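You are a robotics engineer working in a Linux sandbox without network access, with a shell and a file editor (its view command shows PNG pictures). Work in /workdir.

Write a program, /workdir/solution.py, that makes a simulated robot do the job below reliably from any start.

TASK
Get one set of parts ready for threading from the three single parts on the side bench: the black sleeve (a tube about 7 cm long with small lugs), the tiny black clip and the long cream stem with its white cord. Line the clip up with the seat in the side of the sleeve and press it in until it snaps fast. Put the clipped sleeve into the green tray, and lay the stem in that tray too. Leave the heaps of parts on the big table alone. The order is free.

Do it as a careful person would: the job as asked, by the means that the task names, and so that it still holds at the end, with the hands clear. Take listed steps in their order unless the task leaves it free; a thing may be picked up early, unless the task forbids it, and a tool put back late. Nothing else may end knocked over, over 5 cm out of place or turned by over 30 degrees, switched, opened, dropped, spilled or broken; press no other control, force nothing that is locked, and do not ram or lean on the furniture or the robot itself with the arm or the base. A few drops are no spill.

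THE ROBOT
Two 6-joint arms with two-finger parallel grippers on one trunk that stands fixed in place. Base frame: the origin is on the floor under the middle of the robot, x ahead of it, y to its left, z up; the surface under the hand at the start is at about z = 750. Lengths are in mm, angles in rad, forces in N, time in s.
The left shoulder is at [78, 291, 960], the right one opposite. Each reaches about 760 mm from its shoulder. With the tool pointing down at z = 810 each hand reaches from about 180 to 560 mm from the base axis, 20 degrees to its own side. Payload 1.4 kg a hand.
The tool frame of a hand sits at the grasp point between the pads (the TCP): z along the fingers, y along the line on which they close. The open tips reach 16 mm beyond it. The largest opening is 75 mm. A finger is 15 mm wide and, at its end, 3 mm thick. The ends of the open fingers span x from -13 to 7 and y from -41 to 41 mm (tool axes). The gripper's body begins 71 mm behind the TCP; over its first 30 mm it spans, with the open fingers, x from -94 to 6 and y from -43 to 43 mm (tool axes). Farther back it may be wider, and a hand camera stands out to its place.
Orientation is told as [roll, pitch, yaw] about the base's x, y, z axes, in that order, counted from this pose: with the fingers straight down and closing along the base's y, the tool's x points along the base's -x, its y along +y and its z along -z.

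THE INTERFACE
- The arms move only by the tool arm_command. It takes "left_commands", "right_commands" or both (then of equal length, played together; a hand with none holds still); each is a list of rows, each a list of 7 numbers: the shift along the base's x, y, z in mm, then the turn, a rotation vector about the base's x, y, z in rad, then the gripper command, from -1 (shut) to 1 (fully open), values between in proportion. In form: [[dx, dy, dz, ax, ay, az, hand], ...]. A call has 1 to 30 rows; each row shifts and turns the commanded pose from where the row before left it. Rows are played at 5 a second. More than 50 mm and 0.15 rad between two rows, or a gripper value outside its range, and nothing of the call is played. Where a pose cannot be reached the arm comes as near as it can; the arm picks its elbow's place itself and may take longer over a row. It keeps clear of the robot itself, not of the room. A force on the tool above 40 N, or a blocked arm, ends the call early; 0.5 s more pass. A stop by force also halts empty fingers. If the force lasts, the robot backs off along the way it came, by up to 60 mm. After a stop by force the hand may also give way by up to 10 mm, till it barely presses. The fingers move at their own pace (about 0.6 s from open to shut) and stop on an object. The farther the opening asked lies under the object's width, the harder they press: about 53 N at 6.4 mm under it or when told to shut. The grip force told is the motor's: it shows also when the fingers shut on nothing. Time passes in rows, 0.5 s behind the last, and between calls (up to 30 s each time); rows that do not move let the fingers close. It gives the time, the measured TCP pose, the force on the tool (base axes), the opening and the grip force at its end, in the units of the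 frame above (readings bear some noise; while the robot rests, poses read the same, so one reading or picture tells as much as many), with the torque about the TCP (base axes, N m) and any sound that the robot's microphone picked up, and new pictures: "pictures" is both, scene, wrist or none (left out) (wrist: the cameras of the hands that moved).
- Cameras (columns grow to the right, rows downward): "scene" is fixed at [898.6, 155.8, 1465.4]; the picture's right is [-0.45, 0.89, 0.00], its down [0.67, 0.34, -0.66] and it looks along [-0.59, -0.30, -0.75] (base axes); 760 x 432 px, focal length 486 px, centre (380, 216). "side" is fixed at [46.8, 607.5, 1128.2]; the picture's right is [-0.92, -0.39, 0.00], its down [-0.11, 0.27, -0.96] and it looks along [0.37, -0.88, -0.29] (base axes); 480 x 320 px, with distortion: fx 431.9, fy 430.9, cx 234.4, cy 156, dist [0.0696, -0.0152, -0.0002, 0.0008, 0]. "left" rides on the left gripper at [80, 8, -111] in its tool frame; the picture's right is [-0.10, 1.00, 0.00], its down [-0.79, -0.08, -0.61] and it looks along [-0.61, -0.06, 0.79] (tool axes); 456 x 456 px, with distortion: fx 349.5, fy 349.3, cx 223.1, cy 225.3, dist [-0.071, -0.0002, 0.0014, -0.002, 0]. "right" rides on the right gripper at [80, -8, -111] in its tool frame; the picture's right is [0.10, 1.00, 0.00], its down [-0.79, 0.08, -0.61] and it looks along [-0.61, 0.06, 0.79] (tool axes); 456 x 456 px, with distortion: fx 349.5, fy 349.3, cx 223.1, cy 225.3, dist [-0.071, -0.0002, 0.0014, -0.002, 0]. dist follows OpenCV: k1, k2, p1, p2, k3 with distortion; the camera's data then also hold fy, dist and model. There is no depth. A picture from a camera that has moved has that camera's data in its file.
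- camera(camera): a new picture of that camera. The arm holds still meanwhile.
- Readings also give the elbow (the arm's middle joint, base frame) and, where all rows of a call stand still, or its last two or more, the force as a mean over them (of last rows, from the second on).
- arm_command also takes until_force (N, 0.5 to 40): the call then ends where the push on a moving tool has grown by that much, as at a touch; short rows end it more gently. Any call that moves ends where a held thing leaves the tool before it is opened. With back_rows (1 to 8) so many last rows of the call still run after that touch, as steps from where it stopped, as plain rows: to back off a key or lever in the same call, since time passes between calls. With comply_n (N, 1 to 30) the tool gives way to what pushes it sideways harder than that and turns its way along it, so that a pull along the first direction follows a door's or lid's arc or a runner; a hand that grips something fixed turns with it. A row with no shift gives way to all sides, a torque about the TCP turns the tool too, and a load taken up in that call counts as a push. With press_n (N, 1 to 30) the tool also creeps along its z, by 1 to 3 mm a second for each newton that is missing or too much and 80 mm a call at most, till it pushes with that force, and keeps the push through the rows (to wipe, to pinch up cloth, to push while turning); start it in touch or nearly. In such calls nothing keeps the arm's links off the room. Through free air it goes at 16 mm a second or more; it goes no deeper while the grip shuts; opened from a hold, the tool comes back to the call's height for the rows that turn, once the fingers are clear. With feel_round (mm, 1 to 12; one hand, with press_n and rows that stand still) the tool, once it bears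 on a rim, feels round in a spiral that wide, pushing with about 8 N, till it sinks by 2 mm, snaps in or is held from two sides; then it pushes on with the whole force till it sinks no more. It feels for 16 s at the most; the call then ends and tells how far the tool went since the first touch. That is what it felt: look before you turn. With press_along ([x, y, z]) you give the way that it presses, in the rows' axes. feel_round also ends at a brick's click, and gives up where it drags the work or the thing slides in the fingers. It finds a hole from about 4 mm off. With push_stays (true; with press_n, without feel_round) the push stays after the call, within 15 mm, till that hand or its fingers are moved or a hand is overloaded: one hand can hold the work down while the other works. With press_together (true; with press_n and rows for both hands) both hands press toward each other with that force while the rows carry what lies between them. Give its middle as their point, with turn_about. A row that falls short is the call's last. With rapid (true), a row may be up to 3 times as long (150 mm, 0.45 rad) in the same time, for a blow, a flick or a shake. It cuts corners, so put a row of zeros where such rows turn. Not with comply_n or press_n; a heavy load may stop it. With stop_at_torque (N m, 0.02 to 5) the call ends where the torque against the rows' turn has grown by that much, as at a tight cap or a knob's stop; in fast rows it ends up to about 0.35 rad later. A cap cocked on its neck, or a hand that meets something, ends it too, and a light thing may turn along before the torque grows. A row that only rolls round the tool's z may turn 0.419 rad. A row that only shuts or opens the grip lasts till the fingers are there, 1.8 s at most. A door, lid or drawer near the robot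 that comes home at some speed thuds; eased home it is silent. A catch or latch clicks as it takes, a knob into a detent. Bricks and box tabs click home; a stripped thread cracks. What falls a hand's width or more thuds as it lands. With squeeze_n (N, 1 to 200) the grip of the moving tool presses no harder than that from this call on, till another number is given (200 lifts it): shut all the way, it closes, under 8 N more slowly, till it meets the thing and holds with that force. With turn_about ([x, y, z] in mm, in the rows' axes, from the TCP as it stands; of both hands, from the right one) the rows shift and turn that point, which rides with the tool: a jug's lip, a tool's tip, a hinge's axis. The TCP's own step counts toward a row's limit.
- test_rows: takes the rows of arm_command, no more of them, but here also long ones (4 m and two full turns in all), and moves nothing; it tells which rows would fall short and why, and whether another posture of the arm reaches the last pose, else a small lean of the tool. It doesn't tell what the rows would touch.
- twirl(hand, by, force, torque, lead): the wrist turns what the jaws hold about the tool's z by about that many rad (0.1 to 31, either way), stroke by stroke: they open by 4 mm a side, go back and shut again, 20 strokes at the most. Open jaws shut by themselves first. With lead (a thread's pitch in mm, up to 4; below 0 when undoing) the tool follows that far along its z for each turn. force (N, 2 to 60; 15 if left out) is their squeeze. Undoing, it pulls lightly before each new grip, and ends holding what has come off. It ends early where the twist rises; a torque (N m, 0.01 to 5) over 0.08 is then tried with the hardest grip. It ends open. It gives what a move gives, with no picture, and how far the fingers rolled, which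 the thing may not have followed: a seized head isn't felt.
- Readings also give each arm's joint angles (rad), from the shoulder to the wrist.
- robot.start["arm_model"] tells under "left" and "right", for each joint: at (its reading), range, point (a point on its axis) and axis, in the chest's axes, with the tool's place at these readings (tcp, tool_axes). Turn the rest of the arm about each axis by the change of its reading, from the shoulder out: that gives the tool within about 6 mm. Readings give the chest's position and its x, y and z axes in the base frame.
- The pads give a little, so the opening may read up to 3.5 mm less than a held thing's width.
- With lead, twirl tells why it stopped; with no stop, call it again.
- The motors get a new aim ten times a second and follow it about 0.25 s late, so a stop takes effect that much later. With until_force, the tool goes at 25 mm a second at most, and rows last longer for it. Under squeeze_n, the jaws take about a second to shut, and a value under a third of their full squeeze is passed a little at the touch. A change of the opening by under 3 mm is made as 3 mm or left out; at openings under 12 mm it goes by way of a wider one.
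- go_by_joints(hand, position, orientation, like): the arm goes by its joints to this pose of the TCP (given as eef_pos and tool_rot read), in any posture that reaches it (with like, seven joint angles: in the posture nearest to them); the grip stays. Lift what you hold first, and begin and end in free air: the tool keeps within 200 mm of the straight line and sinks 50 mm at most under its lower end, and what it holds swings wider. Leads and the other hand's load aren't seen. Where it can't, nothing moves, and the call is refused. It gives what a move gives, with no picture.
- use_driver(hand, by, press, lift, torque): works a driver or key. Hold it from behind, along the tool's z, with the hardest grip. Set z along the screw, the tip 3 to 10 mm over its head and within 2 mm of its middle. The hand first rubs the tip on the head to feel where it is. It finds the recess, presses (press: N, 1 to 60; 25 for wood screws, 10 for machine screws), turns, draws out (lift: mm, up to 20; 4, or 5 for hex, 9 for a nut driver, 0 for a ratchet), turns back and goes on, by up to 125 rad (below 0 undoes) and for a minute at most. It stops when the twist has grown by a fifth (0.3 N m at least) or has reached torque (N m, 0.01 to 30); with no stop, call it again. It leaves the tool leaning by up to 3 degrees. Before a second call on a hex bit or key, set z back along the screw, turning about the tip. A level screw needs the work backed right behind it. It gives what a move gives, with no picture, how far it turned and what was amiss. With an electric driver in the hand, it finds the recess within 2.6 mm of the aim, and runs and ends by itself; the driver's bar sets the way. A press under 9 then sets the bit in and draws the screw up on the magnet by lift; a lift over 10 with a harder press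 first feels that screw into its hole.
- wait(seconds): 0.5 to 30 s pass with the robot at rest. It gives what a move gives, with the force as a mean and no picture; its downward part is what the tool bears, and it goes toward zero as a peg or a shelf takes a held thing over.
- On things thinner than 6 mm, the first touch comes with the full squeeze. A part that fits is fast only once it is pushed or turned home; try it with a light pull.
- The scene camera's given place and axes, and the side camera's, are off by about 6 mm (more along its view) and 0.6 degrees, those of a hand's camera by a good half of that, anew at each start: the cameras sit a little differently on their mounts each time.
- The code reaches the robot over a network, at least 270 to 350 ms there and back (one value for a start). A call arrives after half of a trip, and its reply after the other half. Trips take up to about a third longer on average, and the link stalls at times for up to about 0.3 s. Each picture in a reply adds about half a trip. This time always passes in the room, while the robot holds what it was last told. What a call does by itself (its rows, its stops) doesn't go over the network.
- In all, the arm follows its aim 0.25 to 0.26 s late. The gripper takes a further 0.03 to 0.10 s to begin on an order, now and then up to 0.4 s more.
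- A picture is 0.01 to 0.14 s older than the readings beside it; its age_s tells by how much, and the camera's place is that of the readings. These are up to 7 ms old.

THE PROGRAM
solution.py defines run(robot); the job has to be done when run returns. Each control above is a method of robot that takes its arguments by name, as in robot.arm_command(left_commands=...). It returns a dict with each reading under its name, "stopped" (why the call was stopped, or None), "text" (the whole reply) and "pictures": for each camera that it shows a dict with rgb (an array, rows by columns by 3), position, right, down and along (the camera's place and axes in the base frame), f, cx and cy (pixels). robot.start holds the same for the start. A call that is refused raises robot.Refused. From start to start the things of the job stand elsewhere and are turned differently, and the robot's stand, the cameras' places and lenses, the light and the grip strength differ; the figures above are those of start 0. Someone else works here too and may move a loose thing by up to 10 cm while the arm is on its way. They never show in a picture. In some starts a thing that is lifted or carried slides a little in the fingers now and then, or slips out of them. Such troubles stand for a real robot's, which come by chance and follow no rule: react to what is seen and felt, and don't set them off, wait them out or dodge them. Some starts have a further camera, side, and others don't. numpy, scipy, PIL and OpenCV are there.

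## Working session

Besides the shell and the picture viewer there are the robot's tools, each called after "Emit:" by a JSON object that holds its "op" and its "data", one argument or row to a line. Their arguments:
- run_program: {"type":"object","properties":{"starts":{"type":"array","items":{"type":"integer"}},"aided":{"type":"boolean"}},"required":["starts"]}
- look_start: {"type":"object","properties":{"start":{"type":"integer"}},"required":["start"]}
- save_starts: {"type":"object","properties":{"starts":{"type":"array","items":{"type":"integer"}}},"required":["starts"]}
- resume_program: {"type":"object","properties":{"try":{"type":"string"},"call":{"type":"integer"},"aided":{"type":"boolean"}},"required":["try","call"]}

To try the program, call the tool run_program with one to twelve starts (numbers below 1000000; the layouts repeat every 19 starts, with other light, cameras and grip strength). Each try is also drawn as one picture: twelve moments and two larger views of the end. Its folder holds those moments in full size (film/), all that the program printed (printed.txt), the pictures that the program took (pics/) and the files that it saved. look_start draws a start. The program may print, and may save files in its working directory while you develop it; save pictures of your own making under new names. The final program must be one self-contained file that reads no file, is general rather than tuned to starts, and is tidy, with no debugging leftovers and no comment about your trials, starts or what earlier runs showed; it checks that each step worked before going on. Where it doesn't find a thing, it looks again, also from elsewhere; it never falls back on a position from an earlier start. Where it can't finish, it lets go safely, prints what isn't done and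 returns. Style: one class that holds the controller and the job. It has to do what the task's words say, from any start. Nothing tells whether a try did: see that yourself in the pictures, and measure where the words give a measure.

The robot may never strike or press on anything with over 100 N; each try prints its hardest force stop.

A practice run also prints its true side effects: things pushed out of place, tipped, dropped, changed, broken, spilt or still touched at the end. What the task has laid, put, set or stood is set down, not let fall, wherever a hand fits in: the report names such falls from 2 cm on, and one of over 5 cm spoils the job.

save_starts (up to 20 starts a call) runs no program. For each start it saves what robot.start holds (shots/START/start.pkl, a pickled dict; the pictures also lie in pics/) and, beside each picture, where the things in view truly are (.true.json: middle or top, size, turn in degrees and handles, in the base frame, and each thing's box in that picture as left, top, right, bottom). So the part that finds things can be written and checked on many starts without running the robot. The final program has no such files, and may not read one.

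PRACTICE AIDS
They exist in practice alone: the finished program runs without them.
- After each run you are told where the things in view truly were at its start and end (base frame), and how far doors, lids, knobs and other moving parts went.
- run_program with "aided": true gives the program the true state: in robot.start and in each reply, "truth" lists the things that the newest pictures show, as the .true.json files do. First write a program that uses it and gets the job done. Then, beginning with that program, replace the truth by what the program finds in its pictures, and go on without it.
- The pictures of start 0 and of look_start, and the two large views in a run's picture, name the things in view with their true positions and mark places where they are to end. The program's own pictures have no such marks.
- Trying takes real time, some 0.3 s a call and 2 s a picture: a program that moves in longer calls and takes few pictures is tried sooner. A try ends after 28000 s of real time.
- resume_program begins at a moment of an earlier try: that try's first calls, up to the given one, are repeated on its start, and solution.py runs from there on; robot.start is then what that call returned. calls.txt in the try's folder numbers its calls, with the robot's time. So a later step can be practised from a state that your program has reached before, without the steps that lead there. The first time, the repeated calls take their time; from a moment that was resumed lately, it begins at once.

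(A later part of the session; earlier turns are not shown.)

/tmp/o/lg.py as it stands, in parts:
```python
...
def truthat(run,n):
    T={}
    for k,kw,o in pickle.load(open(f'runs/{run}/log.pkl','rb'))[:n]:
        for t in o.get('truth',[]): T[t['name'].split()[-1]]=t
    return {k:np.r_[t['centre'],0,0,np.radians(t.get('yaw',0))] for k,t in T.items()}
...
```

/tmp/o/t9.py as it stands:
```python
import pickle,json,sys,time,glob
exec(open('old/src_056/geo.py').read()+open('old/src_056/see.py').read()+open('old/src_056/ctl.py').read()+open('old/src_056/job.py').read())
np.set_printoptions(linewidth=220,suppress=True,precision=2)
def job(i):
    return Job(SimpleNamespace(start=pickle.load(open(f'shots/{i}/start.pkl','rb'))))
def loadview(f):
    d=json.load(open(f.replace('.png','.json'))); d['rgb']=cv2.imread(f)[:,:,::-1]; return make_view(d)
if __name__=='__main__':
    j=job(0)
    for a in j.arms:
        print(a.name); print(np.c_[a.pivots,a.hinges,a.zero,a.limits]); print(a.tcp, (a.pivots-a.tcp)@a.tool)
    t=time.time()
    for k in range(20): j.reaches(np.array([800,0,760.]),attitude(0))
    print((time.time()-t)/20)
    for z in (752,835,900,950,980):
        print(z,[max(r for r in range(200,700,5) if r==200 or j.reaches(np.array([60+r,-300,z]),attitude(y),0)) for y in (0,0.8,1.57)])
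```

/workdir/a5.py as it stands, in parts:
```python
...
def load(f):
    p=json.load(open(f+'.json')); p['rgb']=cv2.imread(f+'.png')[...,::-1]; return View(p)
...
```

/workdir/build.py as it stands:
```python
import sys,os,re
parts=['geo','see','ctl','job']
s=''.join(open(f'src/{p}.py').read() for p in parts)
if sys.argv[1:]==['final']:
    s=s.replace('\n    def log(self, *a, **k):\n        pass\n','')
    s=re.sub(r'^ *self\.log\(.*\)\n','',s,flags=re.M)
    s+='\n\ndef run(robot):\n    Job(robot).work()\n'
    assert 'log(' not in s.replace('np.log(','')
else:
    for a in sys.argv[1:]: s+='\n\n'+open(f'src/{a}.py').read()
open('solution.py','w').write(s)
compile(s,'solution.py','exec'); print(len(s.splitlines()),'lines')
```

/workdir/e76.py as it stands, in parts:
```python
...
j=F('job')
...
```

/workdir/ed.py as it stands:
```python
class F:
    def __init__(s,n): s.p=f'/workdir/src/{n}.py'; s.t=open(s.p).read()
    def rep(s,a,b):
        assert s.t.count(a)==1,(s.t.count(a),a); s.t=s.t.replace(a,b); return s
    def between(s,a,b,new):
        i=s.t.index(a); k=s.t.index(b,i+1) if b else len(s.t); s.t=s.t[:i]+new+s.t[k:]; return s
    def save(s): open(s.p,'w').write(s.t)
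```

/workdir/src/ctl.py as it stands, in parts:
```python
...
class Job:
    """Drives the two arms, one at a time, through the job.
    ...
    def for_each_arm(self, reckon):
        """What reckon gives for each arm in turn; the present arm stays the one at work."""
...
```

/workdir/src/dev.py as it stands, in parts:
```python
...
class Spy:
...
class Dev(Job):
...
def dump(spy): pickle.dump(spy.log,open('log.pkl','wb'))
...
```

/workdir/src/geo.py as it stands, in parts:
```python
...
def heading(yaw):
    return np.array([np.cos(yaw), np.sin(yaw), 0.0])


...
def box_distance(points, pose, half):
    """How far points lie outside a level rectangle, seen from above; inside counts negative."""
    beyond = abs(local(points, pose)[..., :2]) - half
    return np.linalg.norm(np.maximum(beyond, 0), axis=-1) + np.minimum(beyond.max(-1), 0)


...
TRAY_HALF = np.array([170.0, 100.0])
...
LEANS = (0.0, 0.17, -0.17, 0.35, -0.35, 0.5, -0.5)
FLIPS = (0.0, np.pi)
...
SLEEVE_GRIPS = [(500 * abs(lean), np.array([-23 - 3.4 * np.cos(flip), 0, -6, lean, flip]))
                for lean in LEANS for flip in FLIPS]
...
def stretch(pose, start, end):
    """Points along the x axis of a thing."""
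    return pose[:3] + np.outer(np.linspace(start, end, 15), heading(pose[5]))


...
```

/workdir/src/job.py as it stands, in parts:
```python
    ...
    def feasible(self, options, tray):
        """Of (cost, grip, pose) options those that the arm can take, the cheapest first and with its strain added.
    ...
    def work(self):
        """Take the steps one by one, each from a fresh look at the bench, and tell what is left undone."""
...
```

Emit:
{"op": "run_program", "data": {
  "starts": [348,349,350,351,352,353,354,355,356,357,358,359],
  "aided": true
}}

```text
start 348: the program ran to its end; ended at 321 s after 221 calls; force stops 0; side effects: none; picture: runs/081_start348/film.png
truly, at the start (base frame, mm): spare black sleeve middle [256.0, -53.0, 758.0], turned 83.0 degrees; green tray middle [520.0, -176.0, 776.0], turned 3.0 degrees; spare stem middle [383.0, -76.0, 754.0], turned 7.0 degrees; loose clip middle [280.0, 70.0, 752.0], turned 180.0 degrees; stem's tied cord middle [245.0, -162.0, 760.0]
truly, at the end (base frame, mm): spare black sleeve middle [541.0, -263.0, 762.0], turned 92.0 degrees; green tray middle [520.0, -187.0, 772.0], turned 2.0 degrees; spare stem middle [487.0, -183.0, 758.0], turned -88.0 degrees; white tip middle [481.0, -293.0, 757.0], turned to -54.1 degrees (shut 0.0, open 90.0); stem's tied cord middle [466.0, -110.0, 756.0]; loose clip middle [541.0, -261.0, 771.0], turned 91.0 degrees
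truly, parts that move: white tip turns from 0 (shut) to 90 (open) degrees: 0.6 at the start, -55.4 to 0.7 on the way, -54.1 at the end
  [174] heard: snap
Done.

start 349: the program ran to its end; ended at 319 s after 205 calls; force stops 0; side effects: none; picture: runs/081_start349/film.png
truly, at the start (base frame, mm): spare black sleeve middle [367.0, -20.0, 758.0], turned -142.0 degrees; green tray middle [623.0, 125.0, 776.0], turned 92.0 degrees; spare stem middle [524.0, -11.0, 754.0], turned 100.0 degrees; loose clip middle [380.0, -120.0, 752.0], turned -90.0 degrees; stem's tied cord middle [641.0, -111.0, 752.0]
truly, at the end (base frame, mm): spare black sleeve middle [551.0, 112.0, 762.0], turned 3.0 degrees; green tray middle [625.0, 137.0, 772.0], turned 92.0 degrees; spare stem middle [609.0, 167.0, 759.0], turned -177.0 degrees; white tip middle [495.0, 160.0, 757.0], turned to -1.2 degrees (shut 0.0, open 90.0); loose clip middle [553.0, 112.0, 771.0], turned 4.0 degrees
truly, parts that move: white tip turns from 0 (shut) to 90 (open) degrees: -1.2 at the start, -70 to -1.1 on the way, -1.2 at the end
  [160] heard: snap
Done.

start 350: the program ran to its end; ended at 396 s after 257 calls; force stops 0; side effects: none; picture: runs/081_start350/film.png
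truly, at the start (base frame, mm): spare black sleeve middle [400.0, 204.0, 758.0], turned 168.0 degrees; green tray middle [575.0, -73.0, 776.0], turned 2.0 degrees; spare stem middle [439.0, 26.0, 754.0], turned 10.0 degrees; stem's tied cord middle [339.0, -91.0, 752.0]; loose clip middle [330.0, 170.0, 752.0], turned 180.0 degrees
truly, at the end (base frame, mm): spare black sleeve middle [677.0, -153.0, 762.0], turned 91.0 degrees; green tray middle [612.0, -129.0, 772.0], turned 2.0 degrees; spare stem middle [581.0, -109.0, 759.0], turned 90.0 degrees
truly, parts that move: white tip turns from 0 (shut) to 90 (open) degrees: -1.2 at the start, -89.1 to -1.2 on the way, -1.2 at the end
  [5] MOVED tray [575.0, -73.0, 776.0] [605.0, -119.0, 776.0]
Setback: the tray has been moved.
   at [14]
  [181] heard: snap
Done.

start 351: the program ran to its end; ended at 326 s after 201 calls; force stops 0; side effects: none; picture: runs/081_start351/film.png
truly, at the start (base frame, mm): spare black sleeve middle [288.0, -89.0, 758.0], turned -64.0 degrees; green tray middle [575.0, -223.0, 776.0], turned 2.0 degrees; spare stem middle [439.0, -124.0, 754.0], turned 10.0 degrees; loose clip middle [330.0, 20.0, 752.0], turned 180.0 degrees; stem's tied cord middle [339.0, -241.0, 752.0]
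truly, at the end (base frame, mm): spare black sleeve middle [545.0, -234.0, 762.0], turned 91.0 degrees; green tray middle [524.0, -309.0, 772.0], turned 2.0 degrees; spare stem middle [496.0, -348.0, 759.0], turned -88.0 degrees; stem's tied cord middle [478.0, -253.0, 756.0]; loose clip middle [545.0, -232.0, 771.0], turned 92.0 degrees
truly, parts that move: white tip turns from 0 (shut) to 90 (open) degrees: -1.2 at the start, -75 to -1.2 on the way, -1.2 at the end
  [5] MOVED tray [575.0, -223.0, 776.0] [540.0, -277.0, 776.0]
  [6] MOVED tray [540.0, -277.0, 776.0] [525.0, -299.0, 772.0]
Setback: the tray has been moved.
   at [13]
  [163] heard: snap
Done.

start 352: the program ran to its end; ended at 327 s after 217 calls; force stops 0; side effects: none; picture: runs/081_start352/film.png
truly, at the start (base frame, mm): spare black sleeve middle [265.0, -5.0, 758.0], turned 52.0 degrees; green tray middle [525.0, -173.0, 776.0], turned 2.0 degrees; spare stem middle [389.0, -74.0, 754.0], turned 10.0 degrees; loose clip middle [280.0, 70.0, 752.0], turned 180.0 degrees; stem's tied cord middle [289.0, -191.0, 752.0]
truly, at the end (base frame, mm): spare black sleeve middle [640.0, -77.0, 762.0], turned 89.0 degrees; green tray middle [588.0, -106.0, 772.0], turned -4.0 degrees; spare stem middle [594.0, -110.0, 758.0], turned 100.0 degrees
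truly, parts that move: white tip turns from 0 (shut) to 90 (open) degrees: -1.2 at the start, -86.1 to -1.2 on the way, -1.7 at the end
  [5] MOVED tray [525.0, -173.0, 776.0] [562.0, -129.0, 776.0]
  [6] MOVED tray [562.0, -129.0, 776.0] [585.0, -99.0, 775.0]
Setback: the tray has been moved.
   at [13]
  [107] MOVED stem [571.0, -113.0, 759.0] [593.0, -110.0, 758.0]
  [178] heard: snap
Done.

start 353: the program ran to its end; ended at 299 s after 202 calls; force stops 0; side effects: none; picture: runs/081_start353/film.png
truly, at the start (base frame, mm): spare black sleeve middle [382.0, -16.0, 758.0], turned 28.0 degrees; green tray middle [623.0, 125.0, 776.0], turned 92.0 degrees; spare stem middle [524.0, -11.0, 754.0], turned 100.0 degrees; loose clip middle [380.0, -120.0, 752.0], turned -90.0 degrees; stem's tied cord middle [641.0, -111.0, 752.0]
truly, at the end (base frame, mm): spare black sleeve middle [553.0, 105.0, 762.0], turned 2.0 degrees; green tray middle [625.0, 128.0, 772.0], turned 92.0 degrees; spare stem middle [613.0, 157.0, 759.0], turned -178.0 degrees; white tip middle [498.0, 153.0, 757.0], turned to -1.2 degrees (shut 0.0, open 90.0); loose clip middle [555.0, 105.0, 771.0], turned -178.0 degrees
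truly, parts that move: white tip turns from 0 (shut) to 90 (open) degrees: -1.2 at the start, -74 to -1 on the way, -1.2 at the end
  [156] heard: snap
Done.

start 354: the program ran to its end; ended at 304 s after 203 calls; force stops 0; side effects: none; picture: runs/081_start354/film.png
truly, at the start (base frame, mm): spare black sleeve middle [420.0, 150.0, 758.0], turned 7.0 degrees; green tray middle [575.0, -73.0, 776.0], turned 2.0 degrees; spare stem middle [439.0, 26.0, 754.0], turned 10.0 degrees; loose clip middle [330.0, 170.0, 752.0], turned 180.0 degrees; stem's tied cord middle [339.0, -91.0, 752.0]
truly, at the end (base frame, mm): spare black sleeve middle [648.0, -218.0, 762.0], turned 89.0 degrees; green tray middle [583.0, -167.0, 772.0], turned 1.0 degrees; spare stem middle [555.0, -158.0, 759.0], turned 89.0 degrees; stem's tied cord middle [601.0, -249.0, 756.0]
truly, parts that move: white tip turns from 0 (shut) to 90 (open) degrees: -1.2 at the start, -90 to -1.2 on the way, -1.2 at the end
  [5] MOVED tray [575.0, -73.0, 776.0] [583.0, -127.0, 776.0]
  [6] MOVED tray [583.0, -127.0, 776.0] [587.0, -164.0, 772.0]
Setback: the tray has been moved.
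   at [13]
  [132] heard: snap
Done.

start 355: the program ran to its end; ended at 314 s after 206 calls; force stops 0; side effects: none; picture: runs/081_start355/film.png
truly, at the start (base frame, mm): spare black sleeve middle [384.0, 51.0, 758.0], turned -85.0 degrees; green tray middle [525.0, -173.0, 776.0], turned 2.0 degrees; spare stem middle [389.0, -74.0, 754.0], turned 10.0 degrees; loose clip middle [280.0, 70.0, 752.0], turned 180.0 degrees; stem's tied cord middle [289.0, -191.0, 752.0]
truly, at the end (base frame, mm): spare black sleeve middle [552.0, -184.0, 762.0], turned -84.0 degrees; green tray middle [520.0, -180.0, 772.0], turned 2.0 degrees; spare stem middle [491.0, -180.0, 759.0], turned 92.0 degrees; stem's tied cord middle [506.0, -275.0, 756.0]; loose clip middle [552.0, -186.0, 771.0], turned 95.0 degrees; white tip middle [486.0, -66.0, 757.0], turned to -1.2 degrees (shut 0.0, open 90.0)
truly, parts that move: white tip turns from 0 (shut) to 90 (open) degrees: -1.2 at the start, -79.6 to -1.2 on the way, -1.2 at the end
  [161] heard: snap
Done.

start 356: the program ran to its end; ended at 294 s after 196 calls; force stops 0; side effects: none; picture: runs/081_start356/film.png
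truly, at the start (base frame, mm): spare black sleeve middle [332.0, 80.0, 758.0], turned -102.0 degrees; green tray middle [525.0, -173.0, 776.0], turned 2.0 degrees; spare stem middle [389.0, -74.0, 754.0], turned 10.0 degrees; loose clip middle [280.0, 70.0, 752.0], turned 180.0 degrees; stem's tied cord middle [289.0, -191.0, 752.0]
truly, at the end (base frame, mm): spare black sleeve middle [561.0, -217.0, 762.0], turned -85.0 degrees; green tray middle [529.0, -266.0, 772.0], turned 1.0 degrees; spare stem middle [501.0, -263.0, 759.0], turned 92.0 degrees; white tip middle [497.0, -148.0, 757.0], turned to -1.2 degrees (shut 0.0, open 90.0); stem's tied cord middle [537.0, -348.0, 756.0]; loose clip middle [561.0, -219.0, 771.0], turned 94.0 degrees
truly, parts that move: white tip turns from 0 (shut) to 90 (open) degrees: -1.2 at the start, -80 to -1.2 on the way, -1.2 at the end
  [5] MOVED tray [525.0, -173.0, 776.0] [530.0, -266.0, 772.0]
Setback: the tray has been moved.
   at [14]
  [146] heard: snap
Done.

start 357: the program ran to its end; ended at 391 s after 265 calls; force stops 0; side effects: none; picture: runs/081_start357/film.png
truly, at the start (base frame, mm): spare black sleeve middle [439.0, 100.0, 758.0], turned 50.0 degrees; green tray middle [525.0, -123.0, 776.0], turned 2.0 degrees; spare stem middle [389.0, -24.0, 754.0], turned 10.0 degrees; stem's tied cord middle [289.0, -141.0, 752.0]
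truly, at the end (base frame, mm): spare black sleeve middle [439.0, 100.0, 758.0], turned 50.0 degrees; green tray middle [524.0, -129.0, 772.0], turned 1.0 degrees; spare stem middle [503.0, -137.0, 759.0], turned 93.0 degrees; loose clip middle [440.0, 101.0, 767.0], turned -130.0 degrees; stem's tied cord middle [531.0, -214.0, 755.0]
truly, parts that move: white tip turns from 0 (shut) to 90 (open) degrees: -1.2 at the start, -78.6 to -1.2 on the way, -1.2 at the end
  [168] heard: snap
Setback: the sleeve is out of reach.
   at [183]
Setback: the sleeve is out of reach.
   at [189]
Setback: the sleeve is out of reach.
   at [195]
Setback: the sleeve is out of reach.
   at [201]
Setback: the sleeve is out of reach.
   at [207]
Setback: the sleeve is out of reach.
   at [213]
Setback: the sleeve is out of reach.
   at [219]
Setback: the sleeve is out of reach.
   at [225]
Setback: neither arm can reach the sleeve.
   at [229]
Setback: neither arm can reach the sleeve.
   at [237]
Setback: the sleeve is nowhere to be seen.
   at [256]
Setback: the sleeve is out of reach.
   at [262]
Not done: the sleeve is not in the tray.

start 358: the program ran to its end; ended at 307 s after 194 calls; force stops 0; side effects: none; picture: runs/081_start358/film.png
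truly, at the start (base frame, mm): spare black sleeve middle [365.0, 0.0, 758.0], turned -71.0 degrees; green tray middle [623.0, 125.0, 776.0], turned 92.0 degrees; spare stem middle [524.0, -11.0, 754.0], turned 100.0 degrees; loose clip middle [380.0, -120.0, 752.0], turned -90.0 degrees; stem's tied cord middle [641.0, -111.0, 752.0]
truly, at the end (base frame, mm): spare black sleeve middle [563.0, 111.0, 762.0], turned 4.0 degrees; green tray middle [628.0, 131.0, 772.0], turned 93.0 degrees; spare stem middle [604.0, 159.0, 759.0], turned -176.0 degrees; white tip middle [490.0, 151.0, 757.0], turned to -1.2 degrees (shut 0.0, open 90.0); loose clip middle [565.0, 111.0, 771.0], turned 4.0 degrees
truly, parts that move: white tip turns from 0 (shut) to 90 (open) degrees: -1.2 at the start, -70.3 to -1 on the way, -1.2 at the end
  [155] heard: snap
Done.

start 359: the program ran to its end; ended at 298 s after 200 calls; force stops 0; side effects: none; picture: runs/081_start359/film.png
truly, at the start (base frame, mm): spare black sleeve middle [316.0, -96.0, 758.0], turned 17.0 degrees; green tray middle [623.0, 125.0, 776.0], turned 92.0 degrees; spare stem middle [524.0, -11.0, 754.0], turned 100.0 degrees; loose clip middle [380.0, -120.0, 752.0], turned -90.0 degrees; stem's tied cord middle [641.0, -111.0, 752.0]
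truly, at the end (base frame, mm): spare black sleeve middle [544.0, 103.0, 762.0], turned 4.0 degrees; green tray middle [623.0, 133.0, 772.0], turned 92.0 degrees; spare stem middle [620.0, 161.0, 759.0], turned -178.0 degrees; white tip middle [505.0, 157.0, 757.0], turned to -1.2 degrees (shut 0.0, open 90.0); loose clip middle [546.0, 103.0, 771.0], turned -176.0 degrees
truly, parts that move: white tip turns from 0 (shut) to 90 (open) degrees: -1.2 at the start, -67.9 to -0.1 on the way, -1.2 at the end
  [154] heard: snap
Done.
```

```bash
cd /workdir && grep -v "track\|seat\|push\|pick\|left the" runs/081_start357/more.txt | cut -c1-170 | sed -n 8,70p
```

```text
[41] r hand [[-0.51 -0.2   2.87] [-0.4  -0.19  1.79] [-0.3   0.2   2.99]] [1.1  2.39 1.88] [-0.03  0.   -0.  ] 0.94
[43] r stem [292.7 -33.8 753.5   0.    0.    0.2]
[43] r stem plan [50.   0.  -3.   0.2  0. ]
[52] r clasp stem 4.8 [343.4 -26.4 755.7]
[61] r walls [  2.7 -13.7   0.    0.    0.    0. ]
[72] r stowed stem True
[75] r search tray 0 [ 509.8 -208.2  748.6    0.     0.     1.6]
[83] r hand [[-0.69  0.84 -2.22] [-0.41  0.33 -1.35] [-0.3  -0.37 -4.83]] [ 0.71  2.75 -0.92] [-0.    0.01  0.04] 0.93
[86] r tray [ 0.  98.5 24.   0.   0. ] [-2.4 -0.1  0.   0.   0.  -0. ] [18.6 97.8  0.   0.   0.  -0. ]
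[91] r clasp tray 2.8 [ 409.6 -207.9  776.3]
[100] r search tray 0 [ 526.6 -116.2  750.3    0.     0.     1.6]
[101] r search clip 0 [279.1 135.1 752.5   0.    0.   -3.1]
[102] r search sleeve 0 [439.1 114.4 758.4   0.    0.    0.9]
[108] l hand [[-0.37  1.54 -5.3 ] [-0.08  1.69  0.02] [ 0.28  1.74 -2.81]] [-0.8   1.45 -2.7 ] [ 4.23 -0.9  -3.18] 0.94
[110] l recognise sleeve [437.8  91.  760.1] [-1.   0.  48.7] 1.69
[116] l hand [[ 0.43  0.1   3.17] [ 0.24  0.96 -2.06] [ 0.33 -0.17  0.12]] [-0.71  1.89 -2.29] [ 0.02  0.02 -0.14] 0.94
[118] l recognise clip [273.6 113.7 752.5] [  0.    0.  175.8] 1.65
[122] l recognise clip [275.  112.1 752.5] [  0.    0.  174.6] 1.38
[129] l table 752.82
[137] l clasp clip 6.2 [273.8 110.6 755.3]
[139] l in hand -4.90 5.90 2.39 6.2 | true [-87.5 135.4  19. ] dy126 t1,0 S439,100
[142] l recognise sleeve [437.7  92.1 760. ] [-2.8  0.  49.5] 1.61
[143] l in hand -4.90 5.90 2.39 6.2 | true [ 6.8 21.4 31. ] dy180 t0,0 S439,100
[155] l after open | true [ 2.8 -0.2 10. ] dy180 t0,0 S439,100
  [168] heard: snap
[170] l after press | true [ 1.4 -0.1  9. ] dy180 t0,0 S439,100
[173] l search tray 0 [ 526.6 -116.2  750.1    0.     0.     1.6]
[174] l search sleeve 0 [439.1 114.3 758.4   0.    0.    0.9]
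[181] l hand [[-0.12  0.41 -1.33] [-0.18  0.5   1.98] [-0.31 -0.07 -0.74]] [-1.01  2.05 -2.31] [-0.06 -0.04  0.26] 0.94
[183] l recognise sleeve [438.4  91.7 760.1] [-2.1  0.  49.3] 1.64
[183] SETBACK the sleeve is out of reach
[186] l search tray 0 [ 526.6 -116.3  750.     0.     0.     1.6]
[187] l search sleeve 0 [439.2 114.4 758.4   0.    0.    0.9]
[189] l recognise sleeve [436.4  90.2 760. ] [-2.  0. 49.] 1.61
[189] SETBACK the sleeve is out of reach
[192] l search tray 0 [ 526.6 -116.2  749.9    0.     0.     1.6]
[193] l search sleeve 0 [439.1 114.3 758.4   0.    0.    0.9]
[195] l recognise sleeve [436.8  90.  760.5] [-1.9  0.  49.1] 1.69
[195] SETBACK the sleeve is out of reach
[198] l search tray 0 [ 526.6 -116.2  749.9    0.     0.     1.6]
[199] l search sleeve 0 [439.  114.3 758.4   0.    0.    0.9]
[201] l recognise sleeve [436.3  90.  760.1] [-2.1  0.  49.2] 1.59
[201] SETBACK the sleeve is out of reach
[204] l search tray 0 [ 526.6 -116.2  750.     0.     0.     1.6]
[205] l search sleeve 0 [439.1 114.4 758.4   0.    0.    0.9]
[207] l recognise sleeve [436.4  89.5 760. ] [-1.8  0.  49. ] 1.62
[207] SETBACK the sleeve is out of reach
[210] l search tray 0 [ 526.6 -116.2  750.1    0.     0.     1.6]
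[211] l search sleeve 0 [439.3 114.5 758.4   0.    0.    0.9]
[213] l recognise sleeve [436.3  90.4 759.9] [-1.1  0.  49.1] 1.65
[213] SETBACK the sleeve is out of reach
[216] l search tray 0 [ 526.6 -116.3  750.1    0.     0.     1.6]
[217] l search sleeve 0 [439.2 114.4 758.4   0.    0.    0.9]
[219] l recognise sleeve [436.2  89.9 759.2] [-1.7  0.  49.3] 1.56
[219] SETBACK the sleeve is out of reach
[222] l search tray 0 [ 526.6 -116.3  750.1    0.     0.     1.6]
[223] l search sleeve 0 [439.3 114.3 758.4   0.    0.    0.9]
[225] l recognise sleeve [439.8  97.  761.5] [ 0.1  0.  48.6] 1.52
[225] SETBACK the sleeve is out of reach
[228] l search tray 0 [ 526.6 -116.3  750.1    0.     0.     1.6]
[229] l search sleeve 0 [439.2 114.1 758.4   0.    0.    0.9]
[229] SETBACK neither arm can reach the sleeve
[232] l search tray 0 [ 526.6 -116.2  749.8    0.     0.     1.6]
```

```bash
cd /workdir && cat t9.py | head -20; cat > t68.py <<'E'
from lg import *
import collections
rng=np.random.default_rng(0)
lay={}
for d in sorted(glob.glob('runs/0[78]*_start*')):
    i=int(d.split('start')[1])%19
    if i in lay and len(lay[i])>=4: continue
    try: T=truthat(d[5:],4)
    except Exception as e: continue
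    lay.setdefault(i,{}).update({k:v for k,v in T.items() if k in('tray','sleeve','clip','stem')})
pickle.dump(lay,open('lay.pkl','wb'))
THIN=[(150+500*abs(lean),np.array([26.5-3.4*np.cos(flip),0,-6,lean,flip])) for lean in LEANS for flip in FLIPS]
st=pickle.load(open('shots/0/start.pkl','rb')); j=Job(SimpleNamespace(start=st))
def ok(sl,tray,G): return any(j.for_each_arm(lambda: next(j.feasible([(c,g,sl) for c,g in G],tray),None) is not None))
tot=collections.Counter()
for i in sorted(lay):
    T=lay[i]; tray=T['tray'].copy(); tray[2]=750; sl=T['sleeve']
    room=box_distance(stretch(sl,-34,34),tray,TRAY_HALF+5).min()-9
    c=collections.Counter()
    for k in range(40):
        a=rng.uniform(0,2*np.pi); t=tray+np.r_[rng.uniform(50,100)*heading(a),0,0,0]
        r=box_distance(stretch(sl,-34,34),t,TRAY_HALF+5).min()-9
        if r<5: c['hit']+=1; continue
        c['n']+=1
        if r>70: continue
        if not ok(sl,t,SLEEVE_GRIPS): c['thick fails']+=1; c['both fail']+=not ok(sl,t,THIN)
    for k in range(20):
        t=tray+np.r_[rng.normal(0,12,2),0,0,0,0]
        if room<70 and not ok(sl,t,SLEEVE_GRIPS): c['home thick fails']+=1; c['home both fail']+=not ok(sl,t,THIN)
    tot+=c; print(i,sl[:2],np.degrees(sl[5]).round(),'room',round(room),dict(c))
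print(tot)
E
python3 t68.py
```

```text
import pickle,json,sys,time,glob
exec(open('src/geo.py').read()+open('src/see.py').read()+open('src/ctl.py').read()+open('src/job.py').read())
np.set_printoptions(linewidth=220,suppress=True,precision=2)
def job(i):
    return Job(SimpleNamespace(start=pickle.load(open(f'shots/{i}/start.pkl','rb'))))
def loadview(f):
    d=json.load(open(f.replace('.png','.json'))); d['rgb']=cv2.imread(f)[:,:,::-1]; return make_view(d)
if __name__=='__main__':
    j=job(0)
    for a in j.arms:
        print(a.name); print(np.c_[a.pivots,a.hinges,a.zero,a.limits]); print(a.tcp, (a.pivots-a.tcp)@a.tool)
    t=time.time()
    for k in range(20): j.reaches(np.array([800,0,760.]),attitude(0))
    print((time.time()-t)/20)
    for z in (752,835,900,950,980):
        print(z,[max(r for r in range(200,700,5) if r==200 or j.reaches(np.array([60+r,-300,z]),attitude(y),0)) for y in (0,0.8,1.57)])
0 [294. -32.] -39.0 room 70 {'n': 36, 'hit': 4}
1 [269.   5.] 11.0 room 87 {'n': 39, 'thick fails': 11, 'both fail': 8, 'hit': 1}
2 [418. 144.] -70.0 room 124 {'n': 40}
3 [334. 154.] 30.0 room 158 {'n': 40}
4 [432. 133.] 14.0 room 140 {'n': 40}
5 [394. 142.] -62.0 room 175 {'n': 40}
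6 [256. -53.] 83.0 room 77 {'n': 39, 'thick fails': 4, 'both fail': 1, 'hit': 1}
7 [367. -20.] -142.0 room 119 {'n': 40}
8 [400. 204.] 168.0 room 161 {'n': 40}
9 [288. -89.] -64.0 room 85 {'n': 40}
10 [265.  -5.] 52.0 room 98 {'n': 39, 'hit': 1, 'thick fails': 2, 'both fail': 1}
11 [382. -16.] 28.0 room 101 {'n': 40}
12 [420. 150.] 7.0 room 111 {'n': 40, 'thick fails': 3, 'both fail': 2}
13 [384.  51.] -85.0 room 81 {'n': 38, 'hit': 2}
14 [332.  80.] -102.0 room 114 {'n': 40}
15 [439. 100.] 50.0 room 87 {'n': 39, 'hit': 1}
16 [365.   0.] -71.0 room 138 {'n': 40}
17 [316. -96.] 17.0 room 170 {'n': 40}
18 [427.  92.] -139.0 room 133 {'n': 40}
Counter({'n': 750, 'thick fails': 20, 'both fail': 12, 'hit': 10})
```

```bash
cd /workdir && sed -i "s/tray\[2\]=750; sl/tray[2]=750; tray[5]+=np.pi\/2; sl/" t68.py && python3 t68.py; cat > t69.py <<'E'
import glob,re,numpy as np,pickle
from t9 import *
lay=pickle.load(open('lay.pkl','rb')); out=[]
for d in sorted(glob.glob('runs/0[3-9]*_start*')):
    try: L=open(d+'/more.txt').read()
    except: continue
    m=re.findall(r'\[(\d+)\] MOVED tray \[([^\]]*)\] \[([^\]]*)\]',L); m=[x for x in m if int(x[0])<12]
    if not m: continue
    a,b=(np.array(eval(x)) for x in (m[0][1],m[-1][2])); i=int(d.split('start')[1])%19; T=lay[i]
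    t=np.r_[b[:2],750,0,0,T['tray'][5]+np.pi/2]
    out.append((round(box_distance(stretch(T['sleeve'],-34,34),t,TRAY_HALF+5).min()-9),d[5:],i,(b-a)[:2],round(np.degrees(np.arctan2(*(b-a)[1::-1])))))
print(len(out))
for o in sorted(out,key=lambda o:o[0])[:10]: print(*o)
print(sorted(o[4] for o in out if lay[o[2]]['tray'][5]<1))
E
python3 t69.py
```

```text
0 [294. -32.] -39.0 room 136 {'n': 40}
1 [269.   5.] 11.0 room 103 {'n': 40, 'thick fails': 11, 'both fail': 4}
2 [418. 144.] -70.0 room 54 {'n': 38, 'hit': 2}
3 [334. 154.] 30.0 room 123 {'n': 40}
4 [432. 133.] 14.0 room 81 {'n': 35, 'thick fails': 4, 'both fail': 4, 'hit': 5}
5 [394. 142.] -62.0 room 105 {'n': 40}
6 [256. -53.] 83.0 room 137 {'n': 40}
7 [367. -20.] -142.0 room 50 {'n': 30, 'thick fails': 1, 'both fail': 0, 'hit': 10}
8 [400. 204.] 168.0 room 94 {'n': 40, 'thick fails': 3, 'both fail': 0}
9 [288. -89.] -64.0 room 154 {'n': 40}
10 [265.  -5.] 52.0 room 121 {'n': 40}
11 [382. -16.] 28.0 room 33 {'n': 34, 'hit': 6}
12 [420. 150.] 7.0 room 48 {'n': 33, 'hit': 7, 'thick fails': 3, 'both fail': 3}
13 [384.  51.] -85.0 room 24 {'n': 33, 'hit': 7, 'thick fails': 1, 'both fail': 1}
14 [332.  80.] -102.0 room 92 {'n': 39, 'hit': 1}
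15 [439. 100.] 50.0 room 17 {'hit': 15, 'n': 25, 'home thick fails': 5, 'home both fail': 0}
16 [365.   0.] -71.0 room 78 {'n': 35, 'hit': 5}
17 [316. -96.] 17.0 room 135 {'n': 40}
18 [427.  92.] -139.0 room 64 {'n': 37, 'hit': 3}
Counter({'n': 699, 'hit': 61, 'thick fails': 23, 'both fail': 12, 'home thick fails': 5})
50
28 043_start116 2 [49. 47.] 44
57 078_start325 2 [56. 11.] 11
79 056_start148 15 [-20. -63.] -108
89 074_start280 14 [-38. -35.] -137
92 042_start102 7 [-1. 69.] 91
92 077_start306 2 [99.  6.] 3
95 074_start276 10 [-44. -38.] -139
97 055_start133 0 [-38. -60.] -122
97 056_start151 18 [87. 18.] 12
100 079_start311 7 [50. -2.] -2
[-139, -137, -123, -122, -117, -115, -114, -112, -110, -108, -107, -105, -105, -104, -103, -102, -96, -87, -86, -86, -85, -84, -83, -83, -82, -79, -72, -71, -57, -55, -9, -1, 3, 11, 12, 12, 17, 21, 44, 50, 51, 52]
```

```bash
cd /workdir && cat > e80.py <<'E'
from ed import F
g=F('geo')
g.rep('''SLEEVE_GRIPS = [(500 * abs(lean), np.array([-23 - 3.4 * np.cos(flip), 0, -6, lean, flip]))
                for lean in LEANS for flip in FLIPS]
''','''SLEEVE_GRIPS = [(cost + 500 * abs(lean), np.array([x - 3.4 * np.cos(flip), 0, -6, lean, flip]))
                for cost, x in ((0, -23), (400, 29)) for lean in LEANS for flip in FLIPS]
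''')
g.save()
j=F('job')
j.rep('''"""Take the sleeve by its thick end and set it down at the best of the rests."""''','''"""Take the sleeve by one end, the thick one if it can, and set it down at the best of the rests."""''')
j.save()
E
python3 e80.py && cat > src/x14.py <<'E'
SLEEVE_GRIPS=[g for g in SLEEVE_GRIPS if g[1][0]>0]
def run(robot):
    spy=Spy(robot); j=Dev(spy); j.sounds=['snap']; j.stowed={'stem'}; j.shown=('sleeve plan','clasp')
    try: j.work()
    except Exception: traceback.print_exc()
    dump(spy)
E
python3 build.py dev x14
cat > t70.py <<'E'
from lg import *
import collections
lay=pickle.load(open('lay.pkl','rb'))
st=pickle.load(open('shots/0/start.pkl','rb')); j=Job(SimpleNamespace(start=st))
for i in (15,13,11,12,7,2):
    T=lay[i]; tray=T['tray'].copy(); tray[2]=750; tray[5]+=np.pi/2; sl=T['sleeve']; out=[]
    for r in (15,25,35,45):
        c=collections.Counter()
        for a in np.arange(12)*np.pi/6:
            t=tray+np.r_[r*heading(a),0,0,0]
            P=[p for p in j.for_each_arm(lambda: next(j.feasible([(c,g,sl) for c,g in SLEEVE_GRIPS],t),None)) if p]
            c['none' if not P else 'thin' if min(P,key=lambda p:p.cost).grip[0]>0 else 'thick']+=1
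        out.append((r,dict(c)))
    print(i,out)
E
python3 t70.py
```

```text
1608 lines
15 [(15, {'thick': 9, 'thin': 3}), (25, {'thick': 8, 'thin': 4}), (35, {'thick': 7, 'thin': 5}), (45, {'thick': 8, 'thin': 4})]
13 [(15, {'thick': 12}), (25, {'thick': 12}), (35, {'thick': 12}), (45, {'thick': 12})]
11 [(15, {'thick': 12}), (25, {'thick': 12}), (35, {'thick': 12}), (45, {'thick': 12})]
12 [(15, {'thick': 12}), (25, {'thick': 12}), (35, {'thick': 12}), (45, {'thick': 12})]
7 [(15, {'thick': 12}), (25, {'thick': 12}), (35, {'thick': 12}), (45, {'thick': 12})]
2 [(15, {'thick': 12}), (25, {'thick': 12}), (35, {'thick': 12}), (45, {'thick': 12})]
```

Emit:
{"op": "run_program", "data": {
  "starts": [357,338,336,334,335,330,325,321,324,331],
  "aided": true
}}

```text
start 357: the program ran to its end; ended at 71 s after 46 calls; force stops 0; side effects: none; picture: runs/082_start357/film.png
truly, at the start (base frame, mm): spare black sleeve middle [439.0, 100.0, 758.0], turned 50.0 degrees; green tray middle [525.0, -123.0, 776.0], turned 2.0 degrees; spare stem middle [389.0, -24.0, 754.0], turned 10.0 degrees; stem's tied cord middle [289.0, -141.0, 752.0]
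truly, at the end (base frame, mm): spare black sleeve middle [554.0, -68.0, 766.0], turned -126.0 degrees; green tray middle [532.0, -129.0, 776.0], turned 1.0 degrees; spare stem middle [391.0, -25.0, 754.0], turned 10.0 degrees; stem's tied cord middle [289.0, -142.0, 752.0]
[12] l sleeve plan [25.6  0.  -6.   0.2  0. ]
[24] l clasp sleeve 18.2 [460.2 107.4 755.7]
Done.

start 338: the program ran to its end; ended at 64 s after 48 calls; force stops 0; side effects: none; picture: runs/082_start338/film.png
truly, at the start (base frame, mm): spare black sleeve middle [439.0, 100.0, 758.0], turned 50.0 degrees; green tray middle [525.0, -123.0, 776.0], turned 2.0 degrees; spare stem middle [389.0, -24.0, 754.0], turned 10.0 degrees; stem's tied cord middle [289.0, -141.0, 752.0]
truly, at the end (base frame, mm): spare black sleeve middle [474.0, -304.0, 762.0], turned 5.0 degrees; green tray middle [477.0, -196.0, 772.0], turned 4.0 degrees; spare stem middle [389.0, -25.0, 755.0], turned 10.0 degrees; stem's tied cord middle [289.0, -141.0, 752.0]
truly, parts that move: white tip turns from 0 (shut) to 90 (open) degrees: -1.2 at the start, -1.2 to -1.2 on the way, -1.2 at the end
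  [5] MOVED tray [525.0, -123.0, 776.0] [498.0, -167.0, 776.0]
  [6] MOVED tray [498.0, -167.0, 776.0] [477.0, -198.0, 775.0]
[12] r sleeve plan [25.6  0.  -6.   0.5  0. ]
[21] r clasp sleeve 21.4 [451.2 130.2 763.8]
Done.

start 336: the program ran to its end; ended at 62 s after 42 calls; force stops 0; side effects: none; picture: runs/082_start336/film.png
truly, at the start (base frame, mm): spare black sleeve middle [384.0, 51.0, 758.0], turned -85.0 degrees; green tray middle [525.0, -173.0, 776.0], turned 2.0 degrees; spare stem middle [389.0, -74.0, 754.0], turned 10.0 degrees; stem's tied cord middle [289.0, -191.0, 752.0]
truly, at the end (base frame, mm): spare black sleeve middle [515.0, -282.0, 765.0], turned -177.0 degrees; green tray middle [526.0, -172.0, 776.0], turned 1.0 degrees; spare stem middle [389.0, -74.0, 754.0], turned 10.0 degrees; stem's tied cord middle [289.0, -191.0, 752.0]
[12] r sleeve plan [32.4  0.  -6.   0.2  3.1]
[22] r clasp sleeve 18.2 [384.9  29.8 755.9]
Done.

start 334: the program ran to its end; ended at 64 s after 41 calls; force stops 0; side effects: none; picture: runs/082_start334/film.png
truly, at the start (base frame, mm): spare black sleeve middle [382.0, -16.0, 758.0], turned 28.0 degrees; green tray middle [623.0, 125.0, 776.0], turned 92.0 degrees; spare stem middle [524.0, -11.0, 754.0], turned 100.0 degrees; loose clip middle [380.0, -120.0, 752.0], turned -90.0 degrees; stem's tied cord middle [641.0, -111.0, 752.0]
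truly, at the end (base frame, mm): spare black sleeve middle [519.0, 144.0, 767.0], turned -89.0 degrees; green tray middle [621.0, 125.0, 776.0], turned 92.0 degrees; spare stem middle [525.0, -11.0, 754.0], turned 100.0 degrees
[12] l sleeve plan [25.6  0.  -6.   0.   0. ]
[21] l clasp sleeve 18.3 [407.4 -10.8 754.4]
Done.

start 335: the program ran to its end; ended at 63 s after 44 calls; force stops 0; side effects: none; picture: runs/082_start335/film.png
truly, at the start (base frame, mm): spare black sleeve middle [420.0, 150.0, 758.0], turned 7.0 degrees; green tray middle [575.0, -73.0, 776.0], turned 2.0 degrees; spare stem middle [439.0, 26.0, 754.0], turned 10.0 degrees; stem's tied cord middle [339.0, -91.0, 752.0]; loose clip middle [330.0, 170.0, 752.0], turned 180.0 degrees
truly, at the end (base frame, mm): spare black sleeve middle [560.0, 20.0, 768.0], turned -46.0 degrees; green tray middle [577.0, -73.0, 776.0], turned 1.0 degrees; spare stem middle [440.0, 26.0, 754.0], turned 10.0 degrees; loose clip middle [330.0, 170.0, 752.0], turned 180.0 degrees; stem's tied cord middle [340.0, -91.0, 752.0]
[12] l sleeve plan [25.6  0.  -6.   0.5  0. ]
[23] l clasp sleeve 18. [446.3 152.5 757.1]
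  [40] left hand out of reach, approached as far as the arm can: row 2 (row 2: the arm is stretched; short by 7.0 mm and 0.0 rad)
Setback: the left arm fell short.
   at [40]
  [42] left hand out of reach, approached as far as the arm can: row 1 (row 1: the arm can't take that pose from this posture; short by 10.0 mm and 0.0 rad)
Done.

start 330: the program ran to its end; ended at 71 s after 42 calls; force stops 0; side effects: none; picture: runs/082_start330/film.png
truly, at the start (base frame, mm): spare black sleeve middle [367.0, -20.0, 758.0], turned -142.0 degrees; green tray middle [623.0, 125.0, 776.0], turned 92.0 degrees; spare stem middle [524.0, -11.0, 754.0], turned 100.0 degrees; loose clip middle [380.0, -120.0, 752.0], turned -90.0 degrees; stem's tied cord middle [641.0, -111.0, 752.0]
truly, at the end (base frame, mm): spare black sleeve middle [519.0, 141.0, 767.0], turned 93.0 degrees; green tray middle [622.0, 125.0, 776.0], turned 92.0 degrees; spare stem middle [525.0, -11.0, 754.0], turned 100.0 degrees; loose clip middle [380.0, -120.0, 752.0], turned -90.0 degrees
[12] l sleeve plan [32.4  0.  -6.   0.   3.1]
[23] l clasp sleeve 18.6 [345.1 -54.2 751.9]
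Done.

start 325: the program ran to its end; ended at 59 s after 42 calls; force stops 0; side effects: none; picture: runs/082_start325/film.png
truly, at the start (base frame, mm): spare black sleeve middle [418.0, 144.0, 758.0], turned -70.0 degrees; green tray middle [525.0, -123.0, 776.0], turned 2.0 degrees; spare stem middle [389.0, -24.0, 754.0], turned 10.0 degrees; stem's tied cord middle [289.0, -141.0, 752.0]; loose clip middle [280.0, 120.0, 752.0], turned 180.0 degrees
truly, at the end (base frame, mm): spare black sleeve middle [506.0, -27.0, 768.0], turned -44.0 degrees; green tray middle [525.0, -128.0, 776.0], turned 2.0 degrees; spare stem middle [389.0, -27.0, 754.0], turned 10.0 degrees; stem's tied cord middle [288.0, -142.0, 752.0]; loose clip middle [280.0, 120.0, 752.0], turned 180.0 degrees
[12] l sleeve plan [25.6  0.  -6.   0.5  0. ]
[23] l clasp sleeve 18.2 [433.  115.8 748.3]
Done.

start 321: the program ran to its end; ended at 61 s after 41 calls; force stops 0; side effects: none; picture: runs/082_start321/film.png
truly, at the start (base frame, mm): spare black sleeve middle [316.0, -96.0, 758.0], turned 17.0 degrees; green tray middle [623.0, 125.0, 776.0], turned 92.0 degrees; spare stem middle [524.0, -11.0, 754.0], turned 100.0 degrees; loose clip middle [380.0, -120.0, 752.0], turned -90.0 degrees; stem's tied cord middle [641.0, -111.0, 752.0]
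truly, at the end (base frame, mm): spare black sleeve middle [518.0, 141.0, 767.0], turned -88.0 degrees; green tray middle [621.0, 125.0, 776.0], turned 92.0 degrees; spare stem middle [525.0, -11.0, 754.0], turned 100.0 degrees; loose clip middle [380.0, -120.0, 752.0], turned -90.0 degrees
[12] l sleeve plan [25.6  0.  -6.   0.   0. ]
[21] l clasp sleeve 18.1 [339.9 -82.2 754.7]
Done.

start 324: the program ran to its end; ended at 59 s after 41 calls; force stops 0; side effects: none; picture: runs/082_start324/film.png
truly, at the start (base frame, mm): spare black sleeve middle [269.0, 5.0, 758.0], turned 11.0 degrees; green tray middle [525.0, -173.0, 776.0], turned 2.0 degrees; spare stem middle [389.0, -74.0, 754.0], turned 10.0 degrees; loose clip middle [280.0, 70.0, 752.0], turned 180.0 degrees; stem's tied cord middle [289.0, -191.0, 752.0]
truly, at the end (base frame, mm): spare black sleeve middle [480.0, -228.0, 766.0], turned -87.0 degrees; green tray middle [525.0, -174.0, 776.0], turned 1.0 degrees; spare stem middle [389.0, -74.0, 754.0], turned 10.0 degrees; stem's tied cord middle [289.0, -191.0, 752.0]; loose clip middle [280.0, 70.0, 752.0], turned 180.0 degrees
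[12] r sleeve plan [25.6  0.  -6.   0.   0. ]
[21] r clasp sleeve 18.3 [301.9  12.4 748.2]
Done.

start 331: the program ran to its end; ended at 59 s after 41 calls; force stops 0; side effects: none; picture: runs/082_start331/film.png
truly, at the start (base frame, mm): spare black sleeve middle [400.0, 204.0, 758.0], turned 168.0 degrees; green tray middle [575.0, -73.0, 776.0], turned 2.0 degrees; spare stem middle [439.0, 26.0, 754.0], turned 10.0 degrees; stem's tied cord middle [339.0, -91.0, 752.0]; loose clip middle [330.0, 170.0, 752.0], turned 180.0 degrees
truly, at the end (base frame, mm): spare black sleeve middle [564.0, 25.0, 768.0], turned -178.0 degrees; green tray middle [578.0, -73.0, 776.0], turned 1.0 degrees; spare stem middle [441.0, 25.0, 754.0], turned 10.0 degrees; loose clip middle [330.0, 170.0, 752.0], turned 180.0 degrees; stem's tied cord middle [340.0, -91.0, 752.0]
[12] l sleeve plan [32.4  0.  -6.   0.3  3.1]
[21] l clasp sleeve 18.4 [363.7 211.  759. ]
Done.
```

```bash
cd /workdir && python3 build.py dev x6
```

```text
1607 lines
```

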